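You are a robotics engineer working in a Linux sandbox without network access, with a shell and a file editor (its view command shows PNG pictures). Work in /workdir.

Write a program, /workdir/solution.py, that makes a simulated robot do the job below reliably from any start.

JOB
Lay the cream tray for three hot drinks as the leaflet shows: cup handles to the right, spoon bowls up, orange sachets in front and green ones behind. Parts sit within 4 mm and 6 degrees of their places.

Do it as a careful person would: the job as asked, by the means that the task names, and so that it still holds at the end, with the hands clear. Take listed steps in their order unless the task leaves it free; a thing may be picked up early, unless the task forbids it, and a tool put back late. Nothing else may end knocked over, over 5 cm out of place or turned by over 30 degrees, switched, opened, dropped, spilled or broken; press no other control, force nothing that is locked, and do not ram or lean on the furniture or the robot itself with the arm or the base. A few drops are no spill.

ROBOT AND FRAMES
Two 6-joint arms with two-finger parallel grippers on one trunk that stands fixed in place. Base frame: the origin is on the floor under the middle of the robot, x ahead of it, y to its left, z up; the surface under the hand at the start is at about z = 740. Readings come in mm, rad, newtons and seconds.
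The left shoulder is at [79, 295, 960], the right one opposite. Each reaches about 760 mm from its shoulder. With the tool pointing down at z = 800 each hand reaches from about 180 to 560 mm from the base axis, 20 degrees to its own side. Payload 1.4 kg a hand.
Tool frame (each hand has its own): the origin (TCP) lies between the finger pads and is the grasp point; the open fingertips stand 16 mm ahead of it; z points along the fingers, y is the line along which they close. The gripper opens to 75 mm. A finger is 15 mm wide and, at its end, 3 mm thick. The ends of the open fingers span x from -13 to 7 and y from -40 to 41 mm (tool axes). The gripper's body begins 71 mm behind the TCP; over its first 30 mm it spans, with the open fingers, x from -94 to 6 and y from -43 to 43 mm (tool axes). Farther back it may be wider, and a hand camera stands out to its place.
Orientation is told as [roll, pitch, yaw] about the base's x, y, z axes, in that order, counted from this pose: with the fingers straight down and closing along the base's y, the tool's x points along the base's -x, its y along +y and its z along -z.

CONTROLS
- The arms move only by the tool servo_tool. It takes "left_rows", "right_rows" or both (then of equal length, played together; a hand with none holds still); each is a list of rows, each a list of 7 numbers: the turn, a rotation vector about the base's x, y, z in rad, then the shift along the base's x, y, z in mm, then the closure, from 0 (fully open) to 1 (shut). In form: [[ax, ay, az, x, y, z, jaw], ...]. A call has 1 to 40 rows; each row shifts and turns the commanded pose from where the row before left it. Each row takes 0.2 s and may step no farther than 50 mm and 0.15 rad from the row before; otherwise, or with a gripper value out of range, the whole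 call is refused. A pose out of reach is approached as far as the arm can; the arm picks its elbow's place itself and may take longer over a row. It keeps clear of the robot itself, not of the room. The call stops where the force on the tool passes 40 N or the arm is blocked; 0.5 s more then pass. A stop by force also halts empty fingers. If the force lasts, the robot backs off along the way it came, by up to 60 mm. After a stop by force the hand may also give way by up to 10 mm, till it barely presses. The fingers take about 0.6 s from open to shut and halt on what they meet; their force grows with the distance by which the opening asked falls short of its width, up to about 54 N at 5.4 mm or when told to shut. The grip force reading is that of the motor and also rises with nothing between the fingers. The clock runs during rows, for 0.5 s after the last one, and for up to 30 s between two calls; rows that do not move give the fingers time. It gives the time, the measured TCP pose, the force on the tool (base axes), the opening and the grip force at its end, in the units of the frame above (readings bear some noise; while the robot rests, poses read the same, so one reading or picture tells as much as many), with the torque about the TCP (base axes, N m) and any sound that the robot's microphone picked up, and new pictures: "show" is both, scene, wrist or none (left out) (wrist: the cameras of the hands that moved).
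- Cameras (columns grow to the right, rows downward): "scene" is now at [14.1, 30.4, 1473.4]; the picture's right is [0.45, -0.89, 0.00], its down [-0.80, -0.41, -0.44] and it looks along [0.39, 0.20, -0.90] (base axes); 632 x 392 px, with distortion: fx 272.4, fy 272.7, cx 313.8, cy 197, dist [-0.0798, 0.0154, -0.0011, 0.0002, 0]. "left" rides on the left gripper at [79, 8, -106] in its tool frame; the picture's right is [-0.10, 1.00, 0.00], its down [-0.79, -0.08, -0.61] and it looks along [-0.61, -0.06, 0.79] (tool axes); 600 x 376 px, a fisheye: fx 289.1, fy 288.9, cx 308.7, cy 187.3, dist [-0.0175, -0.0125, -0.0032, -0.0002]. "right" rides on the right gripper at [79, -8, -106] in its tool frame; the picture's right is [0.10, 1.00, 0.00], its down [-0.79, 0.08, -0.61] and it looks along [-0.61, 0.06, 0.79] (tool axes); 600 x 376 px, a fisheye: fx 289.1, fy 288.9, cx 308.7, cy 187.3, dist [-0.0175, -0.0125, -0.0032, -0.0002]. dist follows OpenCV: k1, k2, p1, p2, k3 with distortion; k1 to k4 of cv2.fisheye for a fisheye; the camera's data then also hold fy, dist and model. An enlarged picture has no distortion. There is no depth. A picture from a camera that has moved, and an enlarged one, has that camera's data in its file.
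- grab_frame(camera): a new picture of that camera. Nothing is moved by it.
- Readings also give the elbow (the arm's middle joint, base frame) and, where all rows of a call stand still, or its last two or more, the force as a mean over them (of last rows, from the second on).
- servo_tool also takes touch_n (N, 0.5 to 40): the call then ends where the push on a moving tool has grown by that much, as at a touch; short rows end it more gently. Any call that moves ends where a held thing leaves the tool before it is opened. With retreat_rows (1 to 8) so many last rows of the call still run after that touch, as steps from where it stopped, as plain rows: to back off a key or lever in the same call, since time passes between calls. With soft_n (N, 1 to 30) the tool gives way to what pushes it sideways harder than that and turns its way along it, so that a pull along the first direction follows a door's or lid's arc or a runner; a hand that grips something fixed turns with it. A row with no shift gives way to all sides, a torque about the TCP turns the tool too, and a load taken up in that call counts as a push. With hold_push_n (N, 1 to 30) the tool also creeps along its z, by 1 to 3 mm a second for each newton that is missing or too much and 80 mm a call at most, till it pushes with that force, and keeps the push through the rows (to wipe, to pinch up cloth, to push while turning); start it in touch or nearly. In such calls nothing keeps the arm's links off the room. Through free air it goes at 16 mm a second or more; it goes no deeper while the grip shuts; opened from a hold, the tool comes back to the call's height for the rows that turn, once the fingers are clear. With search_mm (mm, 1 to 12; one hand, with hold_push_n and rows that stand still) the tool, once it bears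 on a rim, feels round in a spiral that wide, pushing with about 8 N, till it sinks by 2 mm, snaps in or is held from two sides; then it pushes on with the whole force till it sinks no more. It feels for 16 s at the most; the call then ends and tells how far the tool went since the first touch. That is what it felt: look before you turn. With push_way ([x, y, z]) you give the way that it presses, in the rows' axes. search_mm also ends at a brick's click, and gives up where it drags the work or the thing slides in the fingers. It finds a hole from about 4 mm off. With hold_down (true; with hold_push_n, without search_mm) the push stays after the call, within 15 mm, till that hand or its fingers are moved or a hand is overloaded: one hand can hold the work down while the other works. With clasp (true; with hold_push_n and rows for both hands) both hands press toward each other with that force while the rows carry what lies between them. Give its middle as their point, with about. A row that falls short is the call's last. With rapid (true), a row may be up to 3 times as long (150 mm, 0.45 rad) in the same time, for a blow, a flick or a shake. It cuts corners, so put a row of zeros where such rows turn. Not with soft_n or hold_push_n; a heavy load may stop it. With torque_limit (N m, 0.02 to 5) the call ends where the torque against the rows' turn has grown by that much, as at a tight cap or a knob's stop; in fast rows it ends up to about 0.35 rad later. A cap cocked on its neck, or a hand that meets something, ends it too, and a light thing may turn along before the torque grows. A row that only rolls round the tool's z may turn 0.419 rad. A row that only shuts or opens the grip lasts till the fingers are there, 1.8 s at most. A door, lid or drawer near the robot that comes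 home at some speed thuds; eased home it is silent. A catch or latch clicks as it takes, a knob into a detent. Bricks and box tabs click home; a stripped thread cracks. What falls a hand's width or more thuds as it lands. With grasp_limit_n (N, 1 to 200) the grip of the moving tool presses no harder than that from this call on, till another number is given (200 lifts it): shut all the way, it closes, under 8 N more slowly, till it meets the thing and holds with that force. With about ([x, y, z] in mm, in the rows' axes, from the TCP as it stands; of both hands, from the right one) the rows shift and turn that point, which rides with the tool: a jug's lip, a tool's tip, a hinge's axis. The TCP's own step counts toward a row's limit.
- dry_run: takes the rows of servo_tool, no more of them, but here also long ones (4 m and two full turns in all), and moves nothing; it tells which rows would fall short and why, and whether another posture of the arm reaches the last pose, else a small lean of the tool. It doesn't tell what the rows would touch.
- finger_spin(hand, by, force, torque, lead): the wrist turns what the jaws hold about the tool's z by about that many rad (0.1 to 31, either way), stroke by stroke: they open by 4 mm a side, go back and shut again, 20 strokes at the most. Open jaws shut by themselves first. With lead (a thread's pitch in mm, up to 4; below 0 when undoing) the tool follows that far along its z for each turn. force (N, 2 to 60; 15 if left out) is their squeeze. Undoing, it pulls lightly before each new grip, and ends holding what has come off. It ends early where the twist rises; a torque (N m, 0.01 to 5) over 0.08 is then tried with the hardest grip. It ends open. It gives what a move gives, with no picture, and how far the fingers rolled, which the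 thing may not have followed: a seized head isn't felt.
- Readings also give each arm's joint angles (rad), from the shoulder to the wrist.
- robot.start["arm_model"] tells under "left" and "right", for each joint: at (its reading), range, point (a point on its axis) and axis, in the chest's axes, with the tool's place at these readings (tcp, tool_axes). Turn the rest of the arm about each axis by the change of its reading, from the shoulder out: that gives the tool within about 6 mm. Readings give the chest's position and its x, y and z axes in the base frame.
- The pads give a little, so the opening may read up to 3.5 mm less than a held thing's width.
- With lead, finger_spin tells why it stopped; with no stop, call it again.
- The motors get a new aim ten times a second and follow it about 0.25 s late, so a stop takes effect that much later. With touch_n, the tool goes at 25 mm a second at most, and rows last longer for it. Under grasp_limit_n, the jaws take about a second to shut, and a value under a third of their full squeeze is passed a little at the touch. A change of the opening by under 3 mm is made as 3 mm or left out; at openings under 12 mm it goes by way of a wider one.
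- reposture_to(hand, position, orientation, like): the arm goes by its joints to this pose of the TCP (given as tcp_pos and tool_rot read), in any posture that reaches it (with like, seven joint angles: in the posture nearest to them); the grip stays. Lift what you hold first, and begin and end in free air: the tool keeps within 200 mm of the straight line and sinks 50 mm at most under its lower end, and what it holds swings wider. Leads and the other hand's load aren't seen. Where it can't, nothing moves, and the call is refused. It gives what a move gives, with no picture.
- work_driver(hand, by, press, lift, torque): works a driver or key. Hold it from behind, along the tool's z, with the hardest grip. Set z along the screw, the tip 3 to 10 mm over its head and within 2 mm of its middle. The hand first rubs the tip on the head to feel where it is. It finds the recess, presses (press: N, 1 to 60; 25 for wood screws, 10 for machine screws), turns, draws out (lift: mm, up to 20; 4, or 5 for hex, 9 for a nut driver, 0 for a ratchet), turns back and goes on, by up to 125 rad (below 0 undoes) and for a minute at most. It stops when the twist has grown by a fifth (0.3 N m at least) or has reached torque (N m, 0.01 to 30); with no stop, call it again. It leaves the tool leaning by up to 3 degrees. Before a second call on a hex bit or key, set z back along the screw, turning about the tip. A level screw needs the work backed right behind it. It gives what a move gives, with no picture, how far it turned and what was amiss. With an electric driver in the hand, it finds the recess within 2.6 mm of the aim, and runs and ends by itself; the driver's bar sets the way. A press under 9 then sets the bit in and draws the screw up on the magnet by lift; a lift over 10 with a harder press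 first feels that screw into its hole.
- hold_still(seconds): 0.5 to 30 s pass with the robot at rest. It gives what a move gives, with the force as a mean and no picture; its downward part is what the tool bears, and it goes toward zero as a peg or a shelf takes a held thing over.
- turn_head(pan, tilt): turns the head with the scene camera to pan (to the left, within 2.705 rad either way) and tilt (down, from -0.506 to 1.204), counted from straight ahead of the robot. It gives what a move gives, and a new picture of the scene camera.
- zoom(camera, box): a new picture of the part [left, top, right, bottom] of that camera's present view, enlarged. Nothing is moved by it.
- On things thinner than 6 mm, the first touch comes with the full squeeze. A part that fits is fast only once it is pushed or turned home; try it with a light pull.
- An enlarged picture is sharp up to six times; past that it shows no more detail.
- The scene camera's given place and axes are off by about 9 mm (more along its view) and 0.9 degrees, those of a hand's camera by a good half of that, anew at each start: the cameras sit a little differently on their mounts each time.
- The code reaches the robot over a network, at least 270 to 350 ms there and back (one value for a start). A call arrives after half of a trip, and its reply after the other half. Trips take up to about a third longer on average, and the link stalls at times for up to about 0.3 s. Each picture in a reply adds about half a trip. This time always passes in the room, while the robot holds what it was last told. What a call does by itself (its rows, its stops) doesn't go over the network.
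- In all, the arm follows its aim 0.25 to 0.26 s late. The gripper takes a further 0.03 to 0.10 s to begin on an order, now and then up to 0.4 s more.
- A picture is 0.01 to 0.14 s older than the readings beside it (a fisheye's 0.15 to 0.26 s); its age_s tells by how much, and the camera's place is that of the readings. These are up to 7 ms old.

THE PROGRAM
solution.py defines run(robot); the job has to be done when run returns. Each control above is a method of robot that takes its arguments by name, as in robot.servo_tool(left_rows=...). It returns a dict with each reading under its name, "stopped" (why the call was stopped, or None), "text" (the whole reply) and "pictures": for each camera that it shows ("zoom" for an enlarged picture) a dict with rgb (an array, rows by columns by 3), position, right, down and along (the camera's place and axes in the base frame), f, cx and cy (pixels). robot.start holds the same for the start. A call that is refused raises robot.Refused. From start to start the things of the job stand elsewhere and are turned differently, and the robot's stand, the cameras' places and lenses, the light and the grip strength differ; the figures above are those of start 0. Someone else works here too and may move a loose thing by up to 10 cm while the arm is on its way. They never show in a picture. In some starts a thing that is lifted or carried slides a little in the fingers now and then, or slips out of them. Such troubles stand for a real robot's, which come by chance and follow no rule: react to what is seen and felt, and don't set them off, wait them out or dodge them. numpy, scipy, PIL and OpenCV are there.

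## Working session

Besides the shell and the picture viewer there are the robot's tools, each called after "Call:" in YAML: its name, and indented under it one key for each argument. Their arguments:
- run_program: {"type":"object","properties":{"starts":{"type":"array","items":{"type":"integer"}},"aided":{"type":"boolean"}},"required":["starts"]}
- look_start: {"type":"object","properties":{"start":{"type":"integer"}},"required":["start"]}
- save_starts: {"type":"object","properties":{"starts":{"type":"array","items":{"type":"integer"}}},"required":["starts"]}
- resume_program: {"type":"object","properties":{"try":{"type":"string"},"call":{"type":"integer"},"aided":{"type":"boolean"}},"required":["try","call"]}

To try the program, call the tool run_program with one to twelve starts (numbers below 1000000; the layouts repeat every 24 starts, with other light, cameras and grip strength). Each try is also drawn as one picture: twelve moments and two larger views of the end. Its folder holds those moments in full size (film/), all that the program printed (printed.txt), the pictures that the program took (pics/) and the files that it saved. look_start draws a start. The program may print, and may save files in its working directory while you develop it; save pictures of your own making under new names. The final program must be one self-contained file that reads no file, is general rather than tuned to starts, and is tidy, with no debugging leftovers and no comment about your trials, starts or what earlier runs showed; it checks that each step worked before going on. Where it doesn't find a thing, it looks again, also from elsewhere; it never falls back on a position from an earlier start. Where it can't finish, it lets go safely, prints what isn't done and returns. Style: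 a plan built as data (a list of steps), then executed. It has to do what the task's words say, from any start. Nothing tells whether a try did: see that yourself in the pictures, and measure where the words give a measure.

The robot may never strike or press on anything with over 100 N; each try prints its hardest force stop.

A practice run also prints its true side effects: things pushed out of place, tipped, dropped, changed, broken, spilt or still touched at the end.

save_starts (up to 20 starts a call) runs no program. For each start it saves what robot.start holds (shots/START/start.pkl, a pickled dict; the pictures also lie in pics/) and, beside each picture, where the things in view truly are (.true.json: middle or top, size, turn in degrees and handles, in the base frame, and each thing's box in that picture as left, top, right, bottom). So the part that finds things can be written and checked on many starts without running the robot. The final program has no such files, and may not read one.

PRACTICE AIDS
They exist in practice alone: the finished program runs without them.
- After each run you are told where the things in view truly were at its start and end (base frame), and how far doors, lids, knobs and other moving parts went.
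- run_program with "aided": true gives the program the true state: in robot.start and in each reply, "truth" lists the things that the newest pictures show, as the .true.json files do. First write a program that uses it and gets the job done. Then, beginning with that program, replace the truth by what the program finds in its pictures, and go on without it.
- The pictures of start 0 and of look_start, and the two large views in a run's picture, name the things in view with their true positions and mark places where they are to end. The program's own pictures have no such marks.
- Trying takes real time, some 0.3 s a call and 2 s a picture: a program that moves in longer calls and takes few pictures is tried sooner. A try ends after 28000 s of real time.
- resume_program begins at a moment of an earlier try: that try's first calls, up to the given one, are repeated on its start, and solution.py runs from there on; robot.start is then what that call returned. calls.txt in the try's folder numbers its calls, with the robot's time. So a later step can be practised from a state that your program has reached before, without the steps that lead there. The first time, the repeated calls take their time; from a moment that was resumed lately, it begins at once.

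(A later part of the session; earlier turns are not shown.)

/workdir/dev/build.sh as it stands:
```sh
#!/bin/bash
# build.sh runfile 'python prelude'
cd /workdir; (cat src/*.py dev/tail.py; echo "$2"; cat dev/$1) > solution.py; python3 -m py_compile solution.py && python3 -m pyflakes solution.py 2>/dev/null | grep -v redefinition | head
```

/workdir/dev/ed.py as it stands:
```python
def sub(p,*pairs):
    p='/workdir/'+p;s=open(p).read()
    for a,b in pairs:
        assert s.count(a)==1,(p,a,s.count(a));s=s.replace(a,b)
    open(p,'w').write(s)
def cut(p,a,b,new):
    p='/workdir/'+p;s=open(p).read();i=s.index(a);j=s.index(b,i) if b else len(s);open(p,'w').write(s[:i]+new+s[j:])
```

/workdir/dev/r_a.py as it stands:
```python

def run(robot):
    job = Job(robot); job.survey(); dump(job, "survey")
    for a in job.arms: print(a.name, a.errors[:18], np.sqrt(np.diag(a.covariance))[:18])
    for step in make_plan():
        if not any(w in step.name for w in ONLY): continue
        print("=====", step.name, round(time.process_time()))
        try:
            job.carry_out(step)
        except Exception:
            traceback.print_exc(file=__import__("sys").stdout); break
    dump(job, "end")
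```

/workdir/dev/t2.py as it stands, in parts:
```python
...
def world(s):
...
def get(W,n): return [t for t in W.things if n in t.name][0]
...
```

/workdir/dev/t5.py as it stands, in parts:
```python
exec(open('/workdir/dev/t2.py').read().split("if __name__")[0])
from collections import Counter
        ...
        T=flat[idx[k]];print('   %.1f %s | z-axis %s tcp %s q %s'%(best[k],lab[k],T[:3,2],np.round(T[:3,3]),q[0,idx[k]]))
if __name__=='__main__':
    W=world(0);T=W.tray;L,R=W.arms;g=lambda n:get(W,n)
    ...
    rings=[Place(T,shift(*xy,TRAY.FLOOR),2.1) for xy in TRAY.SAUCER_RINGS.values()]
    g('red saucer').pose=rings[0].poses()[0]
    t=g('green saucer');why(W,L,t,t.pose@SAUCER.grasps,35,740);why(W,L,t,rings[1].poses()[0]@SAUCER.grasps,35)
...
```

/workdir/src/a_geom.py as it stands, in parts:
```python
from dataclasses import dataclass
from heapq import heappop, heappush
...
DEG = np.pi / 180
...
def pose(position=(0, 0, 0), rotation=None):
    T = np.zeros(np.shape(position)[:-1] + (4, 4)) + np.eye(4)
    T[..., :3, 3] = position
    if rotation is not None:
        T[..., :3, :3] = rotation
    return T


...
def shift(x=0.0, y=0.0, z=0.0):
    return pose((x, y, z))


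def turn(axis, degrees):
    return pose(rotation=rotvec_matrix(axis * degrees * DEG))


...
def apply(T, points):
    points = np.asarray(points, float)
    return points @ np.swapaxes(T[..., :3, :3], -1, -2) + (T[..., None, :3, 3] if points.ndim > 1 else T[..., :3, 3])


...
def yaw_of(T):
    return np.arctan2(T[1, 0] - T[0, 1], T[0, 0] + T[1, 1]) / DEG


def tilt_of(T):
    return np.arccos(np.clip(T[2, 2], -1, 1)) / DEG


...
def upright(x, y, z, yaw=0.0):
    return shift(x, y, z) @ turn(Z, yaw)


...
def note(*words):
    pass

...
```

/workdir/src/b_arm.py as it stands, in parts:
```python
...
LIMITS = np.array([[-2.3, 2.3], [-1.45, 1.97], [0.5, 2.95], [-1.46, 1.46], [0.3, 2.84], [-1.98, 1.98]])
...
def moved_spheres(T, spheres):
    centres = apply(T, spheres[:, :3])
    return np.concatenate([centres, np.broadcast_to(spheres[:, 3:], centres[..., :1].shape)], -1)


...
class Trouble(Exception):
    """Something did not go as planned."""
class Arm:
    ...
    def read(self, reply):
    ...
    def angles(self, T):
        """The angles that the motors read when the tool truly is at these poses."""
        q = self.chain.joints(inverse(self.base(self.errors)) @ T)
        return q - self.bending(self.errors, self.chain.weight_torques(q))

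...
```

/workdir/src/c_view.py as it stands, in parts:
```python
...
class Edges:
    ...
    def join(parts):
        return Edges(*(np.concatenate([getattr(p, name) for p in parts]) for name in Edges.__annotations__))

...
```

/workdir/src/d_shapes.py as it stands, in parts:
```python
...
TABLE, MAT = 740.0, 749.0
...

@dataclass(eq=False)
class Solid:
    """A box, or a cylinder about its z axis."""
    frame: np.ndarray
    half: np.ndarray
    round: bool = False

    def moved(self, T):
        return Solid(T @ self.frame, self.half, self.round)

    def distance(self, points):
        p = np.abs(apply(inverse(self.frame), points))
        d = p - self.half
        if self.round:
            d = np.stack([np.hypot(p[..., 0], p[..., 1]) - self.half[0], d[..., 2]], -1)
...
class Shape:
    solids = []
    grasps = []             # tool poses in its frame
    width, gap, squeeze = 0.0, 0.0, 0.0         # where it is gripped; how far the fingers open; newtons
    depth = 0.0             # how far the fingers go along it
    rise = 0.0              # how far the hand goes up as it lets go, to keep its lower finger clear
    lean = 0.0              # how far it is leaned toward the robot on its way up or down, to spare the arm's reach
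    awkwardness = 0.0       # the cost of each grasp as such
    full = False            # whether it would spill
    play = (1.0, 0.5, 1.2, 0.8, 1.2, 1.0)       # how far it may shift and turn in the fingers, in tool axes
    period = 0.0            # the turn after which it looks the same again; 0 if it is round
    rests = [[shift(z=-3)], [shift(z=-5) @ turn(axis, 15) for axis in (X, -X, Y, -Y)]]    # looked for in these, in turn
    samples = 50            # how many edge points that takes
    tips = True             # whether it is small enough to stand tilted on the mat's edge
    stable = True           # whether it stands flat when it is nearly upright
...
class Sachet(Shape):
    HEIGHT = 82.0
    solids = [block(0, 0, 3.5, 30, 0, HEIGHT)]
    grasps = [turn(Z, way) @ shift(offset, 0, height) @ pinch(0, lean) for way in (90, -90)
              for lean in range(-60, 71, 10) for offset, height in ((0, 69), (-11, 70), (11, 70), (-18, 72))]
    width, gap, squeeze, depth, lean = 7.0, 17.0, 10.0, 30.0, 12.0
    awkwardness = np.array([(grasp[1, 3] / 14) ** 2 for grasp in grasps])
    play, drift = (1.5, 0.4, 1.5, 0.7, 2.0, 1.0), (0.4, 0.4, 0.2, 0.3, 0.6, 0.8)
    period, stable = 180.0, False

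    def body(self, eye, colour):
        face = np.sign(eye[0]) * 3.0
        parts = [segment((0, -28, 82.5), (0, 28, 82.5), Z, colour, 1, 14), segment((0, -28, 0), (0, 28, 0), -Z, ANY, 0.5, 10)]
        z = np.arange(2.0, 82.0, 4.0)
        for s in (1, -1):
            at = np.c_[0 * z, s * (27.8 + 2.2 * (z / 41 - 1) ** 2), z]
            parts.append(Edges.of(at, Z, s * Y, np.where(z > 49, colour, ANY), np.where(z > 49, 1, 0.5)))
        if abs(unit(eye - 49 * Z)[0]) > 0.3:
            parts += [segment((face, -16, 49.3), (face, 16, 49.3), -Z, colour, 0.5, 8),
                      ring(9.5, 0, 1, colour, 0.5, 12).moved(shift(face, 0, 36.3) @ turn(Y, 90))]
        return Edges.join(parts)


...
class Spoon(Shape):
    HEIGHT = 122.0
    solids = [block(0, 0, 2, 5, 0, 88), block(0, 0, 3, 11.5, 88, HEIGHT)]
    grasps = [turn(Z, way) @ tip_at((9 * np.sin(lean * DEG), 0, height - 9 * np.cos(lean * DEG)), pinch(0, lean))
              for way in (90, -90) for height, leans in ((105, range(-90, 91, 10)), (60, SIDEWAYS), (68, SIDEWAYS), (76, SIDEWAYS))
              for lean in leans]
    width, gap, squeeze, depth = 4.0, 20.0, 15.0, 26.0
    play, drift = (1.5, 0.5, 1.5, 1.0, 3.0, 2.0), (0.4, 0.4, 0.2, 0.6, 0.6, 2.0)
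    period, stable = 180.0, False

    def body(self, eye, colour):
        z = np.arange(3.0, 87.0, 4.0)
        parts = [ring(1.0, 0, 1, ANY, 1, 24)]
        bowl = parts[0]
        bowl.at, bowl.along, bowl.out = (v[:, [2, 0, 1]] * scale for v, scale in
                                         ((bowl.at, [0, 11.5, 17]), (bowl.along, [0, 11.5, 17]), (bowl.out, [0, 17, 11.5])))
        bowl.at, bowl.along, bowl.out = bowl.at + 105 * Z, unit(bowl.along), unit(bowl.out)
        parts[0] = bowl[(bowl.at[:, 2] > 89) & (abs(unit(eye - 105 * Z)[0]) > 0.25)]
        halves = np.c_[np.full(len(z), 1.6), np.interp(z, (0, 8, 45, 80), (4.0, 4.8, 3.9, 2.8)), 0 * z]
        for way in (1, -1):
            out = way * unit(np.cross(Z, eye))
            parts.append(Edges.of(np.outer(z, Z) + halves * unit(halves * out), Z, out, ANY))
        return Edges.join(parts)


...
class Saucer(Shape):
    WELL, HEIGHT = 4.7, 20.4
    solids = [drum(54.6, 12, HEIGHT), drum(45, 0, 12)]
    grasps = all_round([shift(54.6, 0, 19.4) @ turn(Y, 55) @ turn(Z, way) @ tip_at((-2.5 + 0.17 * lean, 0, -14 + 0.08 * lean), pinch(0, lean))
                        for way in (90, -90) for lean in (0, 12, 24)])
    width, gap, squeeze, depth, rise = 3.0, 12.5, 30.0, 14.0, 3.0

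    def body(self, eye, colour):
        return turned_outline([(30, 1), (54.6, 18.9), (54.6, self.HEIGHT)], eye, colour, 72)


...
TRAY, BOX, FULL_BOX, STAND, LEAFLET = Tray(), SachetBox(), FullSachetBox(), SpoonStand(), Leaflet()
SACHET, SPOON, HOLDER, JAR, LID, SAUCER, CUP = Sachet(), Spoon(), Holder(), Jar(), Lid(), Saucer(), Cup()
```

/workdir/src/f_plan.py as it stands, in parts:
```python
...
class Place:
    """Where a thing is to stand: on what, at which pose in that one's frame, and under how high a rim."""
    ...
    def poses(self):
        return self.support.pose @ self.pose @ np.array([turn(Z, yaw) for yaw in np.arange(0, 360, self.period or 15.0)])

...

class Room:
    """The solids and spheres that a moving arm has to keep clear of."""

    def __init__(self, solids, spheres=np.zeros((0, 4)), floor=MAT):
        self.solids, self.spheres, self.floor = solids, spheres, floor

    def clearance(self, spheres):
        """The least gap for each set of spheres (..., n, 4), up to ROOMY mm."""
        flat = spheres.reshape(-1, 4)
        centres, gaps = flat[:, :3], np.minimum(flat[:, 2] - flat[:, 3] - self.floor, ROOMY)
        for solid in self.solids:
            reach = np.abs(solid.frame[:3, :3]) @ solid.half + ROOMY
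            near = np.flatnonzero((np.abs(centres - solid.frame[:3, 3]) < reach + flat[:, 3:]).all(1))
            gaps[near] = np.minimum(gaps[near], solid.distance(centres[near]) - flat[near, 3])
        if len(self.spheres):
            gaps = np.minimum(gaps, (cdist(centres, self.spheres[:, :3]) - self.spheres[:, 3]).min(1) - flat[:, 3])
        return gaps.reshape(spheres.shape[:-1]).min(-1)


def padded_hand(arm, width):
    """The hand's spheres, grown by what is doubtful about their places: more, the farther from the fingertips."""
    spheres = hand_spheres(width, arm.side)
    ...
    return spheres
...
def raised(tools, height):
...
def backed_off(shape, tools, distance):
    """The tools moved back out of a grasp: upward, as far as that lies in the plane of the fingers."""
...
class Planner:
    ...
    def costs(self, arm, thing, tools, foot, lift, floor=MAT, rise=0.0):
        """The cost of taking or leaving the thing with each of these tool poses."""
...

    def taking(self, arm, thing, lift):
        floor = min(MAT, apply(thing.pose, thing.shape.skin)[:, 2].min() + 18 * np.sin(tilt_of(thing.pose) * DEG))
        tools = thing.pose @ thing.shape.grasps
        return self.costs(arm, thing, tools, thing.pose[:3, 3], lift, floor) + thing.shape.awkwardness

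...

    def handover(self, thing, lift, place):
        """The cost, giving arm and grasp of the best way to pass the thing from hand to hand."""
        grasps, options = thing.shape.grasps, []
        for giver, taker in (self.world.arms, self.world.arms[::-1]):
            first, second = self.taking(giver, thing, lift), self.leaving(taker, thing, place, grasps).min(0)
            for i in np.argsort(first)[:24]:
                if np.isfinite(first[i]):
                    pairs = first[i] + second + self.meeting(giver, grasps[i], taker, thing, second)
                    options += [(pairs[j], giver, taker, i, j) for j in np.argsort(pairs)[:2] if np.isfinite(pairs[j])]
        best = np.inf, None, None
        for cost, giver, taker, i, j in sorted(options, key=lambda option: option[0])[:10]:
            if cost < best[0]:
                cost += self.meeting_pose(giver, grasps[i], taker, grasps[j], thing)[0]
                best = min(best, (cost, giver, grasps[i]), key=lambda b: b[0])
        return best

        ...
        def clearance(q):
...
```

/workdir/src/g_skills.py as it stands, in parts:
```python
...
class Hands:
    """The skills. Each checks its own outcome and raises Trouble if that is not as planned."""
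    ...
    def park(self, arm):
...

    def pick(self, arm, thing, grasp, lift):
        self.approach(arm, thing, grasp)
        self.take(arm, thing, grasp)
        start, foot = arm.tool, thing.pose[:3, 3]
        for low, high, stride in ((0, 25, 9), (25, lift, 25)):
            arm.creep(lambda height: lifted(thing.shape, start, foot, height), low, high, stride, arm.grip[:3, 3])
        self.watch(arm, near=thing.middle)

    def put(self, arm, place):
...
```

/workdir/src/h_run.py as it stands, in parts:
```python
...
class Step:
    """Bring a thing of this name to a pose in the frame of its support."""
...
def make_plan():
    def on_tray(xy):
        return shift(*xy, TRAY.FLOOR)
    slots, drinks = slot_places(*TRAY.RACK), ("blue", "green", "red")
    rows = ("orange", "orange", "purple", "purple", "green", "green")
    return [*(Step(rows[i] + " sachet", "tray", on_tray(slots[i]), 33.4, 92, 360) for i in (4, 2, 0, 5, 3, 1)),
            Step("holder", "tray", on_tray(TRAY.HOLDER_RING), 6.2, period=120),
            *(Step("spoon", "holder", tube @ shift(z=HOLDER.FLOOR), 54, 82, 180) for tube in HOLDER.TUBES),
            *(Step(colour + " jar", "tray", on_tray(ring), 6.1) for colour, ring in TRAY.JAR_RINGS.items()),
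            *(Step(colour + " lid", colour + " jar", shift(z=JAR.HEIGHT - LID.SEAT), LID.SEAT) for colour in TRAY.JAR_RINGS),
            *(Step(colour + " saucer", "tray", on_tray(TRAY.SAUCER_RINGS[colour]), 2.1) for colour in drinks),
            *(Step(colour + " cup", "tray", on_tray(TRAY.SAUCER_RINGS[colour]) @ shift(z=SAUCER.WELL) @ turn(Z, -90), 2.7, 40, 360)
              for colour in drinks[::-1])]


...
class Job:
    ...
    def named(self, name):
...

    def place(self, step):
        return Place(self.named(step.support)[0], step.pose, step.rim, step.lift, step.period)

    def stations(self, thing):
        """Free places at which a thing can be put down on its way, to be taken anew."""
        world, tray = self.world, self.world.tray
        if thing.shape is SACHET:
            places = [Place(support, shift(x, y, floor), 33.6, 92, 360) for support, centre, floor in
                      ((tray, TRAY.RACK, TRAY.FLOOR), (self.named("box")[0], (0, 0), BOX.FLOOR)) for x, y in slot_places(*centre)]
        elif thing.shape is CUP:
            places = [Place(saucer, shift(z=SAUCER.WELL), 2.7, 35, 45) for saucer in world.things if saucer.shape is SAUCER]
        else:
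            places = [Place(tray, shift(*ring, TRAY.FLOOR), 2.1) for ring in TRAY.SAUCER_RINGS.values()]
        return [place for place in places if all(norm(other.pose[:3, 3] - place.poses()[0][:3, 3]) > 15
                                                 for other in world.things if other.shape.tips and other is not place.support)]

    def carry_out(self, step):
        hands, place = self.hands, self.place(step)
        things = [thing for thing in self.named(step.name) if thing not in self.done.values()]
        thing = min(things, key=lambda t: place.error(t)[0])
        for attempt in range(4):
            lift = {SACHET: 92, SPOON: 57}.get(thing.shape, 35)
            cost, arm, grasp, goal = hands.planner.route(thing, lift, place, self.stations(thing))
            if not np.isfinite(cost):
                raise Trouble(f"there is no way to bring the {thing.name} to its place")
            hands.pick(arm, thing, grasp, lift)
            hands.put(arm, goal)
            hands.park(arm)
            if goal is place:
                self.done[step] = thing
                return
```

```bash
cd /workdir; cat > dev/t.py <<'E'
exec(open('/workdir/dev/t5.py').read().split("if __name__==")[0].replace("split(\"if __name__\")","split('if __na'+'me__')"))
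for s in (2,6,8):
    W=world(s);P=Planner(W);T=W.tray;g=lambda n:get(W,n);L=W.arms[0]
    h=g('holder');h.pose=T.pose@shift(*TRAY.HOLDER_RING,TRAY.FLOOR)
    for c in ('green','blue'): g(c+' saucer').pose=T.pose@shift(*TRAY.SAUCER_RINGS[c],TRAY.FLOOR)
    t=g('red saucer');pl=Place(T,shift(*TRAY.SAUCER_RINGS['red'],TRAY.FLOOR),2.1);t.pose=pl.poses()[0]
    tools=t.pose@SAUCER.grasps
    room=P.room([t])
    for k,tool in enumerate(tools):
        az=np.degrees(np.arctan2(*SAUCER.grasps[k][1::-1,3]))
        if not (60<az%360<230): continue
        q=L.angles(np.array([tool,raised(tool,35),backed_off(SAUCER,tool,38)]));sl=np.minimum(q-LIMITS[:,0],LIMITS[:,1]-q)
        g0=room.clearance(moved_spheres(tool,padded_hand(L,3)));g1=room.clearance(moved_spheres(raised(tool,3),padded_hand(L,12.5)))
        if sl.min()>-.25 and g1>-3: print(s,k//24,round(az),'slack',np.round(sl.min(1),2),sl.min(0).argmin(),'gap %.1f %.1f'%(g0,g1))
E
TRUE=1 python3 dev/t.py
```

```text
2 0 72 slack [-0.03 -0.11 -0.2 ] 3 gap 1.8 -0.3
2 0 87 slack [-0.14 -0.14 -0.09] 5 gap 3.2 0.5
2 1 86 slack [-0.12 -0.12 -0.17] 3 gap 2.8 0.6
2 2 100 slack [-0.22 -0.22 -0.19] 5 gap 3.1 0.6
2 3 93 slack [ 0.06 -0.02 -0.11] 3 gap 3.2 0.5
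2 3 108 slack [0.36 0.27 0.19] 3 gap 1.8 -0.3
2 3 123 slack [0.35 0.35 0.39] 4 gap 3.6 1.2
2 4 79 slack [ 0.   -0.07 -0.19] 3 gap 3.3 0.7
2 4 94 slack [0.31 0.23 0.13] 3 gap 2.8 0.6
2 4 109 slack [0.34 0.34 0.36] 4 gap 3.0 1.4
2 5 80 slack [0.23 0.15 0.05] 3 gap 3.1 0.6
2 5 95 slack [0.3  0.3  0.33] 4 gap 2.9 0.6
2 5 110 slack [0.25 0.25 0.27] 4 gap 2.1 1.9
6 0 72 slack [-0.08 -0.08 -0.04] 5 gap 1.8 -0.3
6 1 71 slack [-0.09 -0.16 -0.24] 3 gap 3.0 1.4
6 1 86 slack [-0.2  -0.2  -0.15] 5 gap 2.8 0.6
6 3 78 slack [-0.03 -0.1  -0.2 ] 3 gap 3.7 1.0
6 3 93 slack [0.25 0.17 0.08] 3 gap 3.2 0.5
6 3 108 slack [0.38 0.38 0.39] 4 gap 1.8 -0.3
6 3 123 slack [0.32 0.32 0.35] 4 gap 3.6 1.2
6 4 79 slack [0.2  0.12 0.02] 3 gap 3.3 0.7
6 4 94 slack [0.36 0.36 0.34] 3 gap 2.8 0.6
6 4 109 slack [0.31 0.31 0.33] 4 gap 3.0 1.4
6 5 65 slack [ 0.12  0.04 -0.06] 3 gap 3.5 2.2
6 5 80 slack [0.32 0.32 0.27] 3 gap 3.1 0.6
6 5 95 slack [0.26 0.26 0.29] 4 gap 2.9 0.6
6 5 110 slack [0.25 0.25 0.25] 4 gap 2.1 1.9
8 0 72 slack [-0.1  -0.1  -0.06] 5 gap 1.8 -0.3
8 1 71 slack [-0.09 -0.1  -0.17] 3 gap 3.0 1.4
8 1 86 slack [-0.23 -0.23 -0.17] 5 gap 2.8 0.6
8 2 85 slack [-0.2  -0.2  -0.19] 5 gap 2.9 0.6
8 3 78 slack [ 0.06 -0.02 -0.11] 3 gap 3.7 1.0
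8 3 93 slack [0.33 0.25 0.17] 3 gap 3.2 0.5
8 3 108 slack [0.37 0.37 0.41] 4 gap 1.8 -0.3
8 3 123 slack [0.32 0.32 0.34] 4 gap -2.7 -2.7
8 4 64 slack [ 0.   -0.07 -0.18] 3 gap -1.4 -0.4
8 4 79 slack [0.29 0.2  0.11] 3 gap 3.3 0.7
8 4 94 slack [0.35 0.35 0.38] 4 gap 2.8 0.6
8 4 109 slack [0.3  0.3  0.32] 4 gap 3.0 1.4
8 5 65 slack [0.21 0.13 0.03] 3 gap 3.5 2.2
8 5 80 slack [0.31 0.31 0.35] 4 gap 3.1 0.6
8 5 95 slack [0.26 0.26 0.28] 4 gap 2.9 0.6
```

```bash
cd /workdir; cat > dev/e.py <<'E'
exec(open('/workdir/dev/ed.py').read())
sub('src/d_shapes.py',("3.0, 12.5, 30.0, 14.0, 3.0","3.0, 12.5, 30.0, 14.0, 5.0"),
 ("    depth = 0.0             # how far the fingers go along it\n","    depth = 0.0             # how far the fingers go along it\n    lift = 35.0             # how far it has to be lifted to be clear of all that stands round it\n"),
 ("    width, gap, squeeze, depth, lean = 7.0, 17.0, 10.0, 30.0, 12.0","    width, gap, squeeze, depth, lift, lean = 7.0, 17.0, 10.0, 30.0, 92.0, 12.0"),
 ("    width, gap, squeeze, depth = 4.0, 20.0, 15.0, 26.0","    width, gap, squeeze, depth, lift = 4.0, 20.0, 15.0, 26.0, 57.0"))
cut('src/h_run.py',"    def place(self, step):","    def stations",'''    def place(self, step):
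        support = self.named(step.support)[0]
        squared = turn(Z, 0 if support.shape.period else yaw_of(self.world.tray.pose) - yaw_of(support.pose))
        return Place(support, squared @ step.pose, step.rim, step.lift, step.period)

''')
cut('src/h_run.py',"    def carry_out",None,'''    def next_move(self, step, place):
        things = [thing for thing in self.named(step.name) if thing not in self.done.values()]
        move = min((self.hands.planner.route(thing, place, self.stations(thing)) for thing in things), key=lambda m: m.cost)
        if not np.isfinite(move.cost):
            raise Trouble(f"there is no way to bring the {step.name} to its place")
        note("route", move.thing.name, round(move.cost, 1), move.arm.name, move.goal is place)
        return move

    def carry_out(self, step):
        hands, place = self.hands, self.place(step)
        for attempt in range(4):
            move = self.next_move(step, place)
            hands.pick(move.arm, move.thing, move.grasp)
            hands.put(move.arm, move.goal)
            hands.park(move.arm)
            if move.goal is place:
                self.done[step] = move.thing
                return
''')
sub('src/h_run.py',("for i in (4, 2, 0, 5, 3, 1))","for i in (5, 3, 1, 4, 2, 0))"),
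 ('''Step(colour + " cup", "tray", on_tray(TRAY.SAUCER_RINGS[colour]) @ shift(z=SAUCER.WELL) @ turn(Z, -90), 2.7, 40, 360)
              for colour in drinks[::-1])]''','''Step(colour + " cup", colour + " saucer", upright(0, 0, SAUCER.WELL, -90), 2.7, 40, 360) for colour in drinks[::-1])]'''))
sub('src/g_skills.py',("def pick(self, arm, thing, grasp, lift):","def pick(self, arm, thing, grasp):"),("(25, lift, 25))","(25, thing.shape.lift, 25))"))
cut('src/f_plan.py',"    def taking(","    def handover(",'''    def taking(self, arm, thing):
        floor = min(MAT, apply(thing.pose, thing.shape.skin)[:, 2].min() + 18 * np.sin(tilt_of(thing.pose) * DEG))
        tools = thing.pose @ thing.shape.grasps
        return self.costs(arm, thing, tools, thing.pose[:3, 3], thing.shape.lift, floor) + thing.shape.awkwardness

    def leaving(self, arm, thing, place, grasps):
        """Costs by the place's turn and the grasp."""
        poses = place.poses()
        return self.costs(arm, thing, poses[:, None] @ grasps, poses[0, :3, 3], place.lift, rise=thing.shape.rise)

    def direct(self, thing, place):
        """The best way to bring the thing to the place in one go."""
        moves = [Move(np.inf, thing)]
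        for arm in self.world.arms:
            cost = self.taking(arm, thing)
            usable = np.flatnonzero(np.isfinite(cost))
            if len(usable):
                cost = cost[usable] + self.leaving(arm, thing, place, thing.shape.grasps[usable]).min(0)
                moves.append(Move(cost.min(), thing, arm, thing.shape.grasps[usable[cost.argmin()]], place))
        return min(moves)

    def route(self, thing, place, stations):
        """The next move: straight to the place if that goes well, else to a station."""
        best, here = self.direct(thing, place), thing.pose
        for station in stations if best.cost > 9 else ():
            move = self.direct(thing, station)
            for T in station.poses()[::1 if station.period else 24] if move.cost + 4 < best.cost else ():
                thing.pose = T
                best = min(best, replace(move, cost=move.cost + 4 + self.direct(thing, place).cost))
                thing.pose = here
        return best

''')
sub('src/f_plan.py',("class Room:",'''@dataclass(eq=False)
class Move:
    """One arm takes a thing with this grasp, and the thing goes to the goal."""
    cost: float
    thing: Thing
    arm: Arm = None
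    grasp: np.ndarray = None
    goal: Place = None

    def __lt__(self, other):
        return self.cost < other.cost


class Room:'''))
sub('src/a_geom.py',("from dataclasses import dataclass","from dataclasses import dataclass, replace"))
sub('src/h_run.py',("move = min((self.hands.planner.route(thing, place, self.stations(thing)) for thing in things), key=lambda m: m.cost)","move = min(self.hands.planner.route(thing, place, self.stations(thing)) for thing in things)"))
E
python3 dev/e.py
cat > dev/t4.py <<'E'
exec(open('/workdir/dev/t2.py').read().split("if __name__")[0])
def desc(thing,G):
    T=thing.pose@G;return f'l{np.degrees(np.arccos(-T[2,2])):.0f}'
def job(s):
    W=world(s);J=Job.__new__(Job);J.world,J.arms,J.hands,J.done=W,W.arms,Hands(W),{};return J
if __name__=='__main__':
  for s in map(int,sys.argv[1:]):
    J=job(s);P=J.hands.planner;out=[];t0=time.time();plan=make_plan()
    if os.environ.get('O'):
        by={i:st for i,st in zip((5,3,1,4,2,0),plan)};plan[:6]=[by[int(c)] for c in os.environ['O']]
    for step in plan:
        pl=J.place(step);o=step.name[0]+step.name.split()[-1][:3]+':'
        if not any(w in step.name for w in os.environ.get('W','').split(',')):
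            t=[t for t in J.named(step.name) if t not in J.done.values()][0];t.pose=pl.poses()[0];J.done[step]=t;continue
        for k in range(3):
            try: m=J.next_move(step,pl)
            except Trouble:
                o+='FAIL';t=[t for t in J.named(step.name) if t not in J.done.values()][0];t.pose=pl.poses()[0];J.done[step]=t;break
            t=m.thing;o+=f'{m.arm.name[0]}{desc(t,m.grasp)}/{m.cost:.0f}'
            if getattr(m,'taker',None): o+='H';t.pose=pl.poses()[0]
            else: cs=P.leaving(m.arm,t,m.goal,m.grasp[None])[:,0];t.pose=m.goal.poses()[cs.argmin()]
            if m.goal is pl: J.done[step]=t;break
            o+='>'
        out.append(o)
    print(s,round(time.time()-t0),' '.join(out),flush=True)
E
cat > dev/all.sh <<'E'
#!/bin/bash
cd /workdir; (TRUE=1 python3 dev/$1 0 1 2 3 4 5 6 7 8 9 10 11 > /tmp/a.txt 2>&1 &  TRUE=1 python3 dev/$1 12 13 14 15 16 17 18 19 20 21 22 23 > /tmp/b.txt 2>&1; wait); cat /tmp/a.txt /tmp/b.txt
E
chmod +x dev/all.sh; W=sachet,saucer dev/all.sh t4.py
```

```text
0 5 gsac:ll20/2 psac:ll30/4 osac:ll20/3 gsac:ll30/6 psac:ll30/5 osac:rl20/7>ll20/2 bsau:ll55/6 gsau:ll55/7 rsau:ll44/7
1 12 gsac:ll40/7 psac:rl10/13>ll40/8 osac:ll50/10 gsac:rl10/11>ll50/5 psac:rl20/18>ll40/7 osac:rl20/14>ll40/7 bsau:ll56/6 gsau:ll55/6 rsau:ll56/9
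2 6 gsac:ll20/3 psac:ll40/7 osac:ll30/5 gsac:ll40/7 psac:ll40/6 osac:rl10/7>ll20/3 bsau:ll55/7 gsau:ll55/7 rsau:ll56/11
3 6 gsac:ll20/3 psac:ll40/7 osac:ll30/5 gsac:ll40/7 psac:ll40/6 osac:rl10/7>ll20/3 bsau:ll55/6 gsau:ll55/6 rsau:ll43/8
4 13 gsac:ll50/8 psac:rl10/14>ll50/9 osac:rl20/14>ll50/8 gsac:rl10/11>ll50/6 psac:rl20/19>ll50/8 osac:rl20/16>ll50/8 bsau:ll56/6 gsau:ll54/7 rsau:ll55/7
5 6 gsac:ll20/2 psac:ll30/5 osac:ll20/4 gsac:ll40/6 psac:ll30/5 osac:rl10/6>ll20/2 bsau:ll55/6 gsau:ll45/5 rsau:ll56/11
6 11 gsac:ll30/5 psac:ll50/9 osac:ll40/7 gsac:rl0/7>ll40/3 psac:ll50/8 osac:rl0/9>ll30/5 bsau:ll55/6 gsau:ll55/6 rsau:ll53/9
7 2 gsac:ll10/1 psac:ll20/3 osac:ll10/2 gsac:ll30/5 psac:ll20/3 osac:ll30/7 bsau:ll55/7 gsau:ll54/6 rsau:ll50/7
8 9 gsac:ll40/5 psac:rl40/9 osac:ll40/8 gsac:rl0/7>ll40/3 psac:ll50/8 osac:rl0/9>ll30/5 bsau:ll56/6 gsau:ll55/6 rsau:ll54/11
9 6 gsac:ll20/3 psac:ll40/7 osac:ll30/5 gsac:ll40/7 psac:ll40/6 osac:rl10/7>ll20/3 bsau:ll55/6 gsau:ll55/6 rsau:ll41/8
10 12 gsac:ll50/8 psac:rl10/14>ll50/9 osac:rl20/14>ll50/8 gsac:rl10/11>ll50/6 psac:rl20/19>ll50/8 osac:rl20/16>ll50/8 bsau:ll56/6 gsau:ll54/6 rsau:ll41/5
11 10 gsac:ll30/5 psac:ll50/9 osac:ll40/7 gsac:rl0/7>ll40/3 psac:ll50/8 osac:rl0/9>ll30/5 bsau:ll55/6 gsau:ll54/7 rsau:ll56/11
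12 13 gsac:ll50/8 psac:rl10/14>ll50/9 osac:rl20/14>ll50/8 gsac:rl10/11>ll50/6 psac:rl20/19>ll50/8 osac:rl20/16>ll50/8 bsau:ll55/7 gsau:ll54/7 rsau:ll55/8
13 21 gsac:ll60/10 psac:rl0/16>ll60/10 osac:rl0/17>ll60/11 gsac:rl10/13>ll60/8 psac:rl10/19>ll60/12 osac:rl20/18>ll60/12 bsau:ll55/6 gsau:ll55/7 rsau:ll55/7
14 15 gsac:ll50/9 psac:rl0/15>ll50/10 osac:rl20/15>ll50/9 gsac:rl10/12>ll50/7 psac:rl10/17>ll50/9 osac:rl20/15>ll50/9 bsau:ll55/6 gsau:ll54/6 rsau:ll55/8
15 5 gsac:ll20/2 psac:ll30/5 osac:ll20/3 gsac:ll30/6 psac:ll30/5 osac:rl20/7>ll20/2 bsau:ll55/6 gsau:ll55/6 rsau:ll56/10
16 6 gsac:ll30/3 psac:ll40/7 osac:ll30/5 gsac:ll40/8 psac:ll40/6 osac:rl10/7>ll30/3 bsau:ll55/6 gsau:ll55/6 rsau:ll55/11
17 5 gsac:ll20/2 psac:ll30/4 osac:ll20/3 gsac:ll30/6 psac:ll30/5 osac:rl20/7>ll20/2 bsau:ll55/7 gsau:ll40/4 rsau:ll56/10
18 11 gsac:ll40/7 psac:rl40/8 osac:rl30/7 gsac:rl10/11>ll40/6 psac:rl0/15>ll40/7 osac:ll50/8 bsau:ll55/6 gsau:ll55/6 rsau:ll52/8
19 10 gsac:ll40/6 psac:ll50/9 osac:ll40/9 gsac:rl20/14>ll30/5 psac:ll60/16>ll30/5 osac:rl40/23>ll50/10 bsau:ll55/7 gsau:ll55/6 rsau:ll55/9
20 10 gsac:ll30/5 psac:ll50/9 osac:ll40/7 gsac:rl0/7>ll40/3 psac:ll50/8 osac:rl0/9>ll30/5 bsau:ll55/6 gsau:ll41/4 rsau:ll56/10
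21 5 gsac:ll20/2 psac:ll30/4 osac:ll20/3 gsac:ll30/6 psac:ll30/5 osac:rl20/7>ll20/2 bsau:ll55/7 gsau:ll55/6 rsau:ll56/10
22 20 gsac:ll50/10 psac:rl0/15>ll50/10 osac:rl0/15>ll50/9 gsac:rl10/13>ll60/8 psac:rl10/17>ll50/9 osac:rl20/15>ll50/9 bsau:ll56/6 gsau:ll55/7 rsau:ll41/5
23 11 gsac:ll40/6 psac:ll50/10 osac:ll50/10 gsac:rl20/12>ll40/5 psac:ll60/18>ll40/6 osac:rl30/18>ll50/10 bsau:ll55/6 gsau:ll55/7 rsau:ll55/7
```

```bash
cd /workdir; dev/build.sh r_a.py 'ONLY=("sachet","holder","jar","lid","saucer","cup")'
```

```text
(no output)
```

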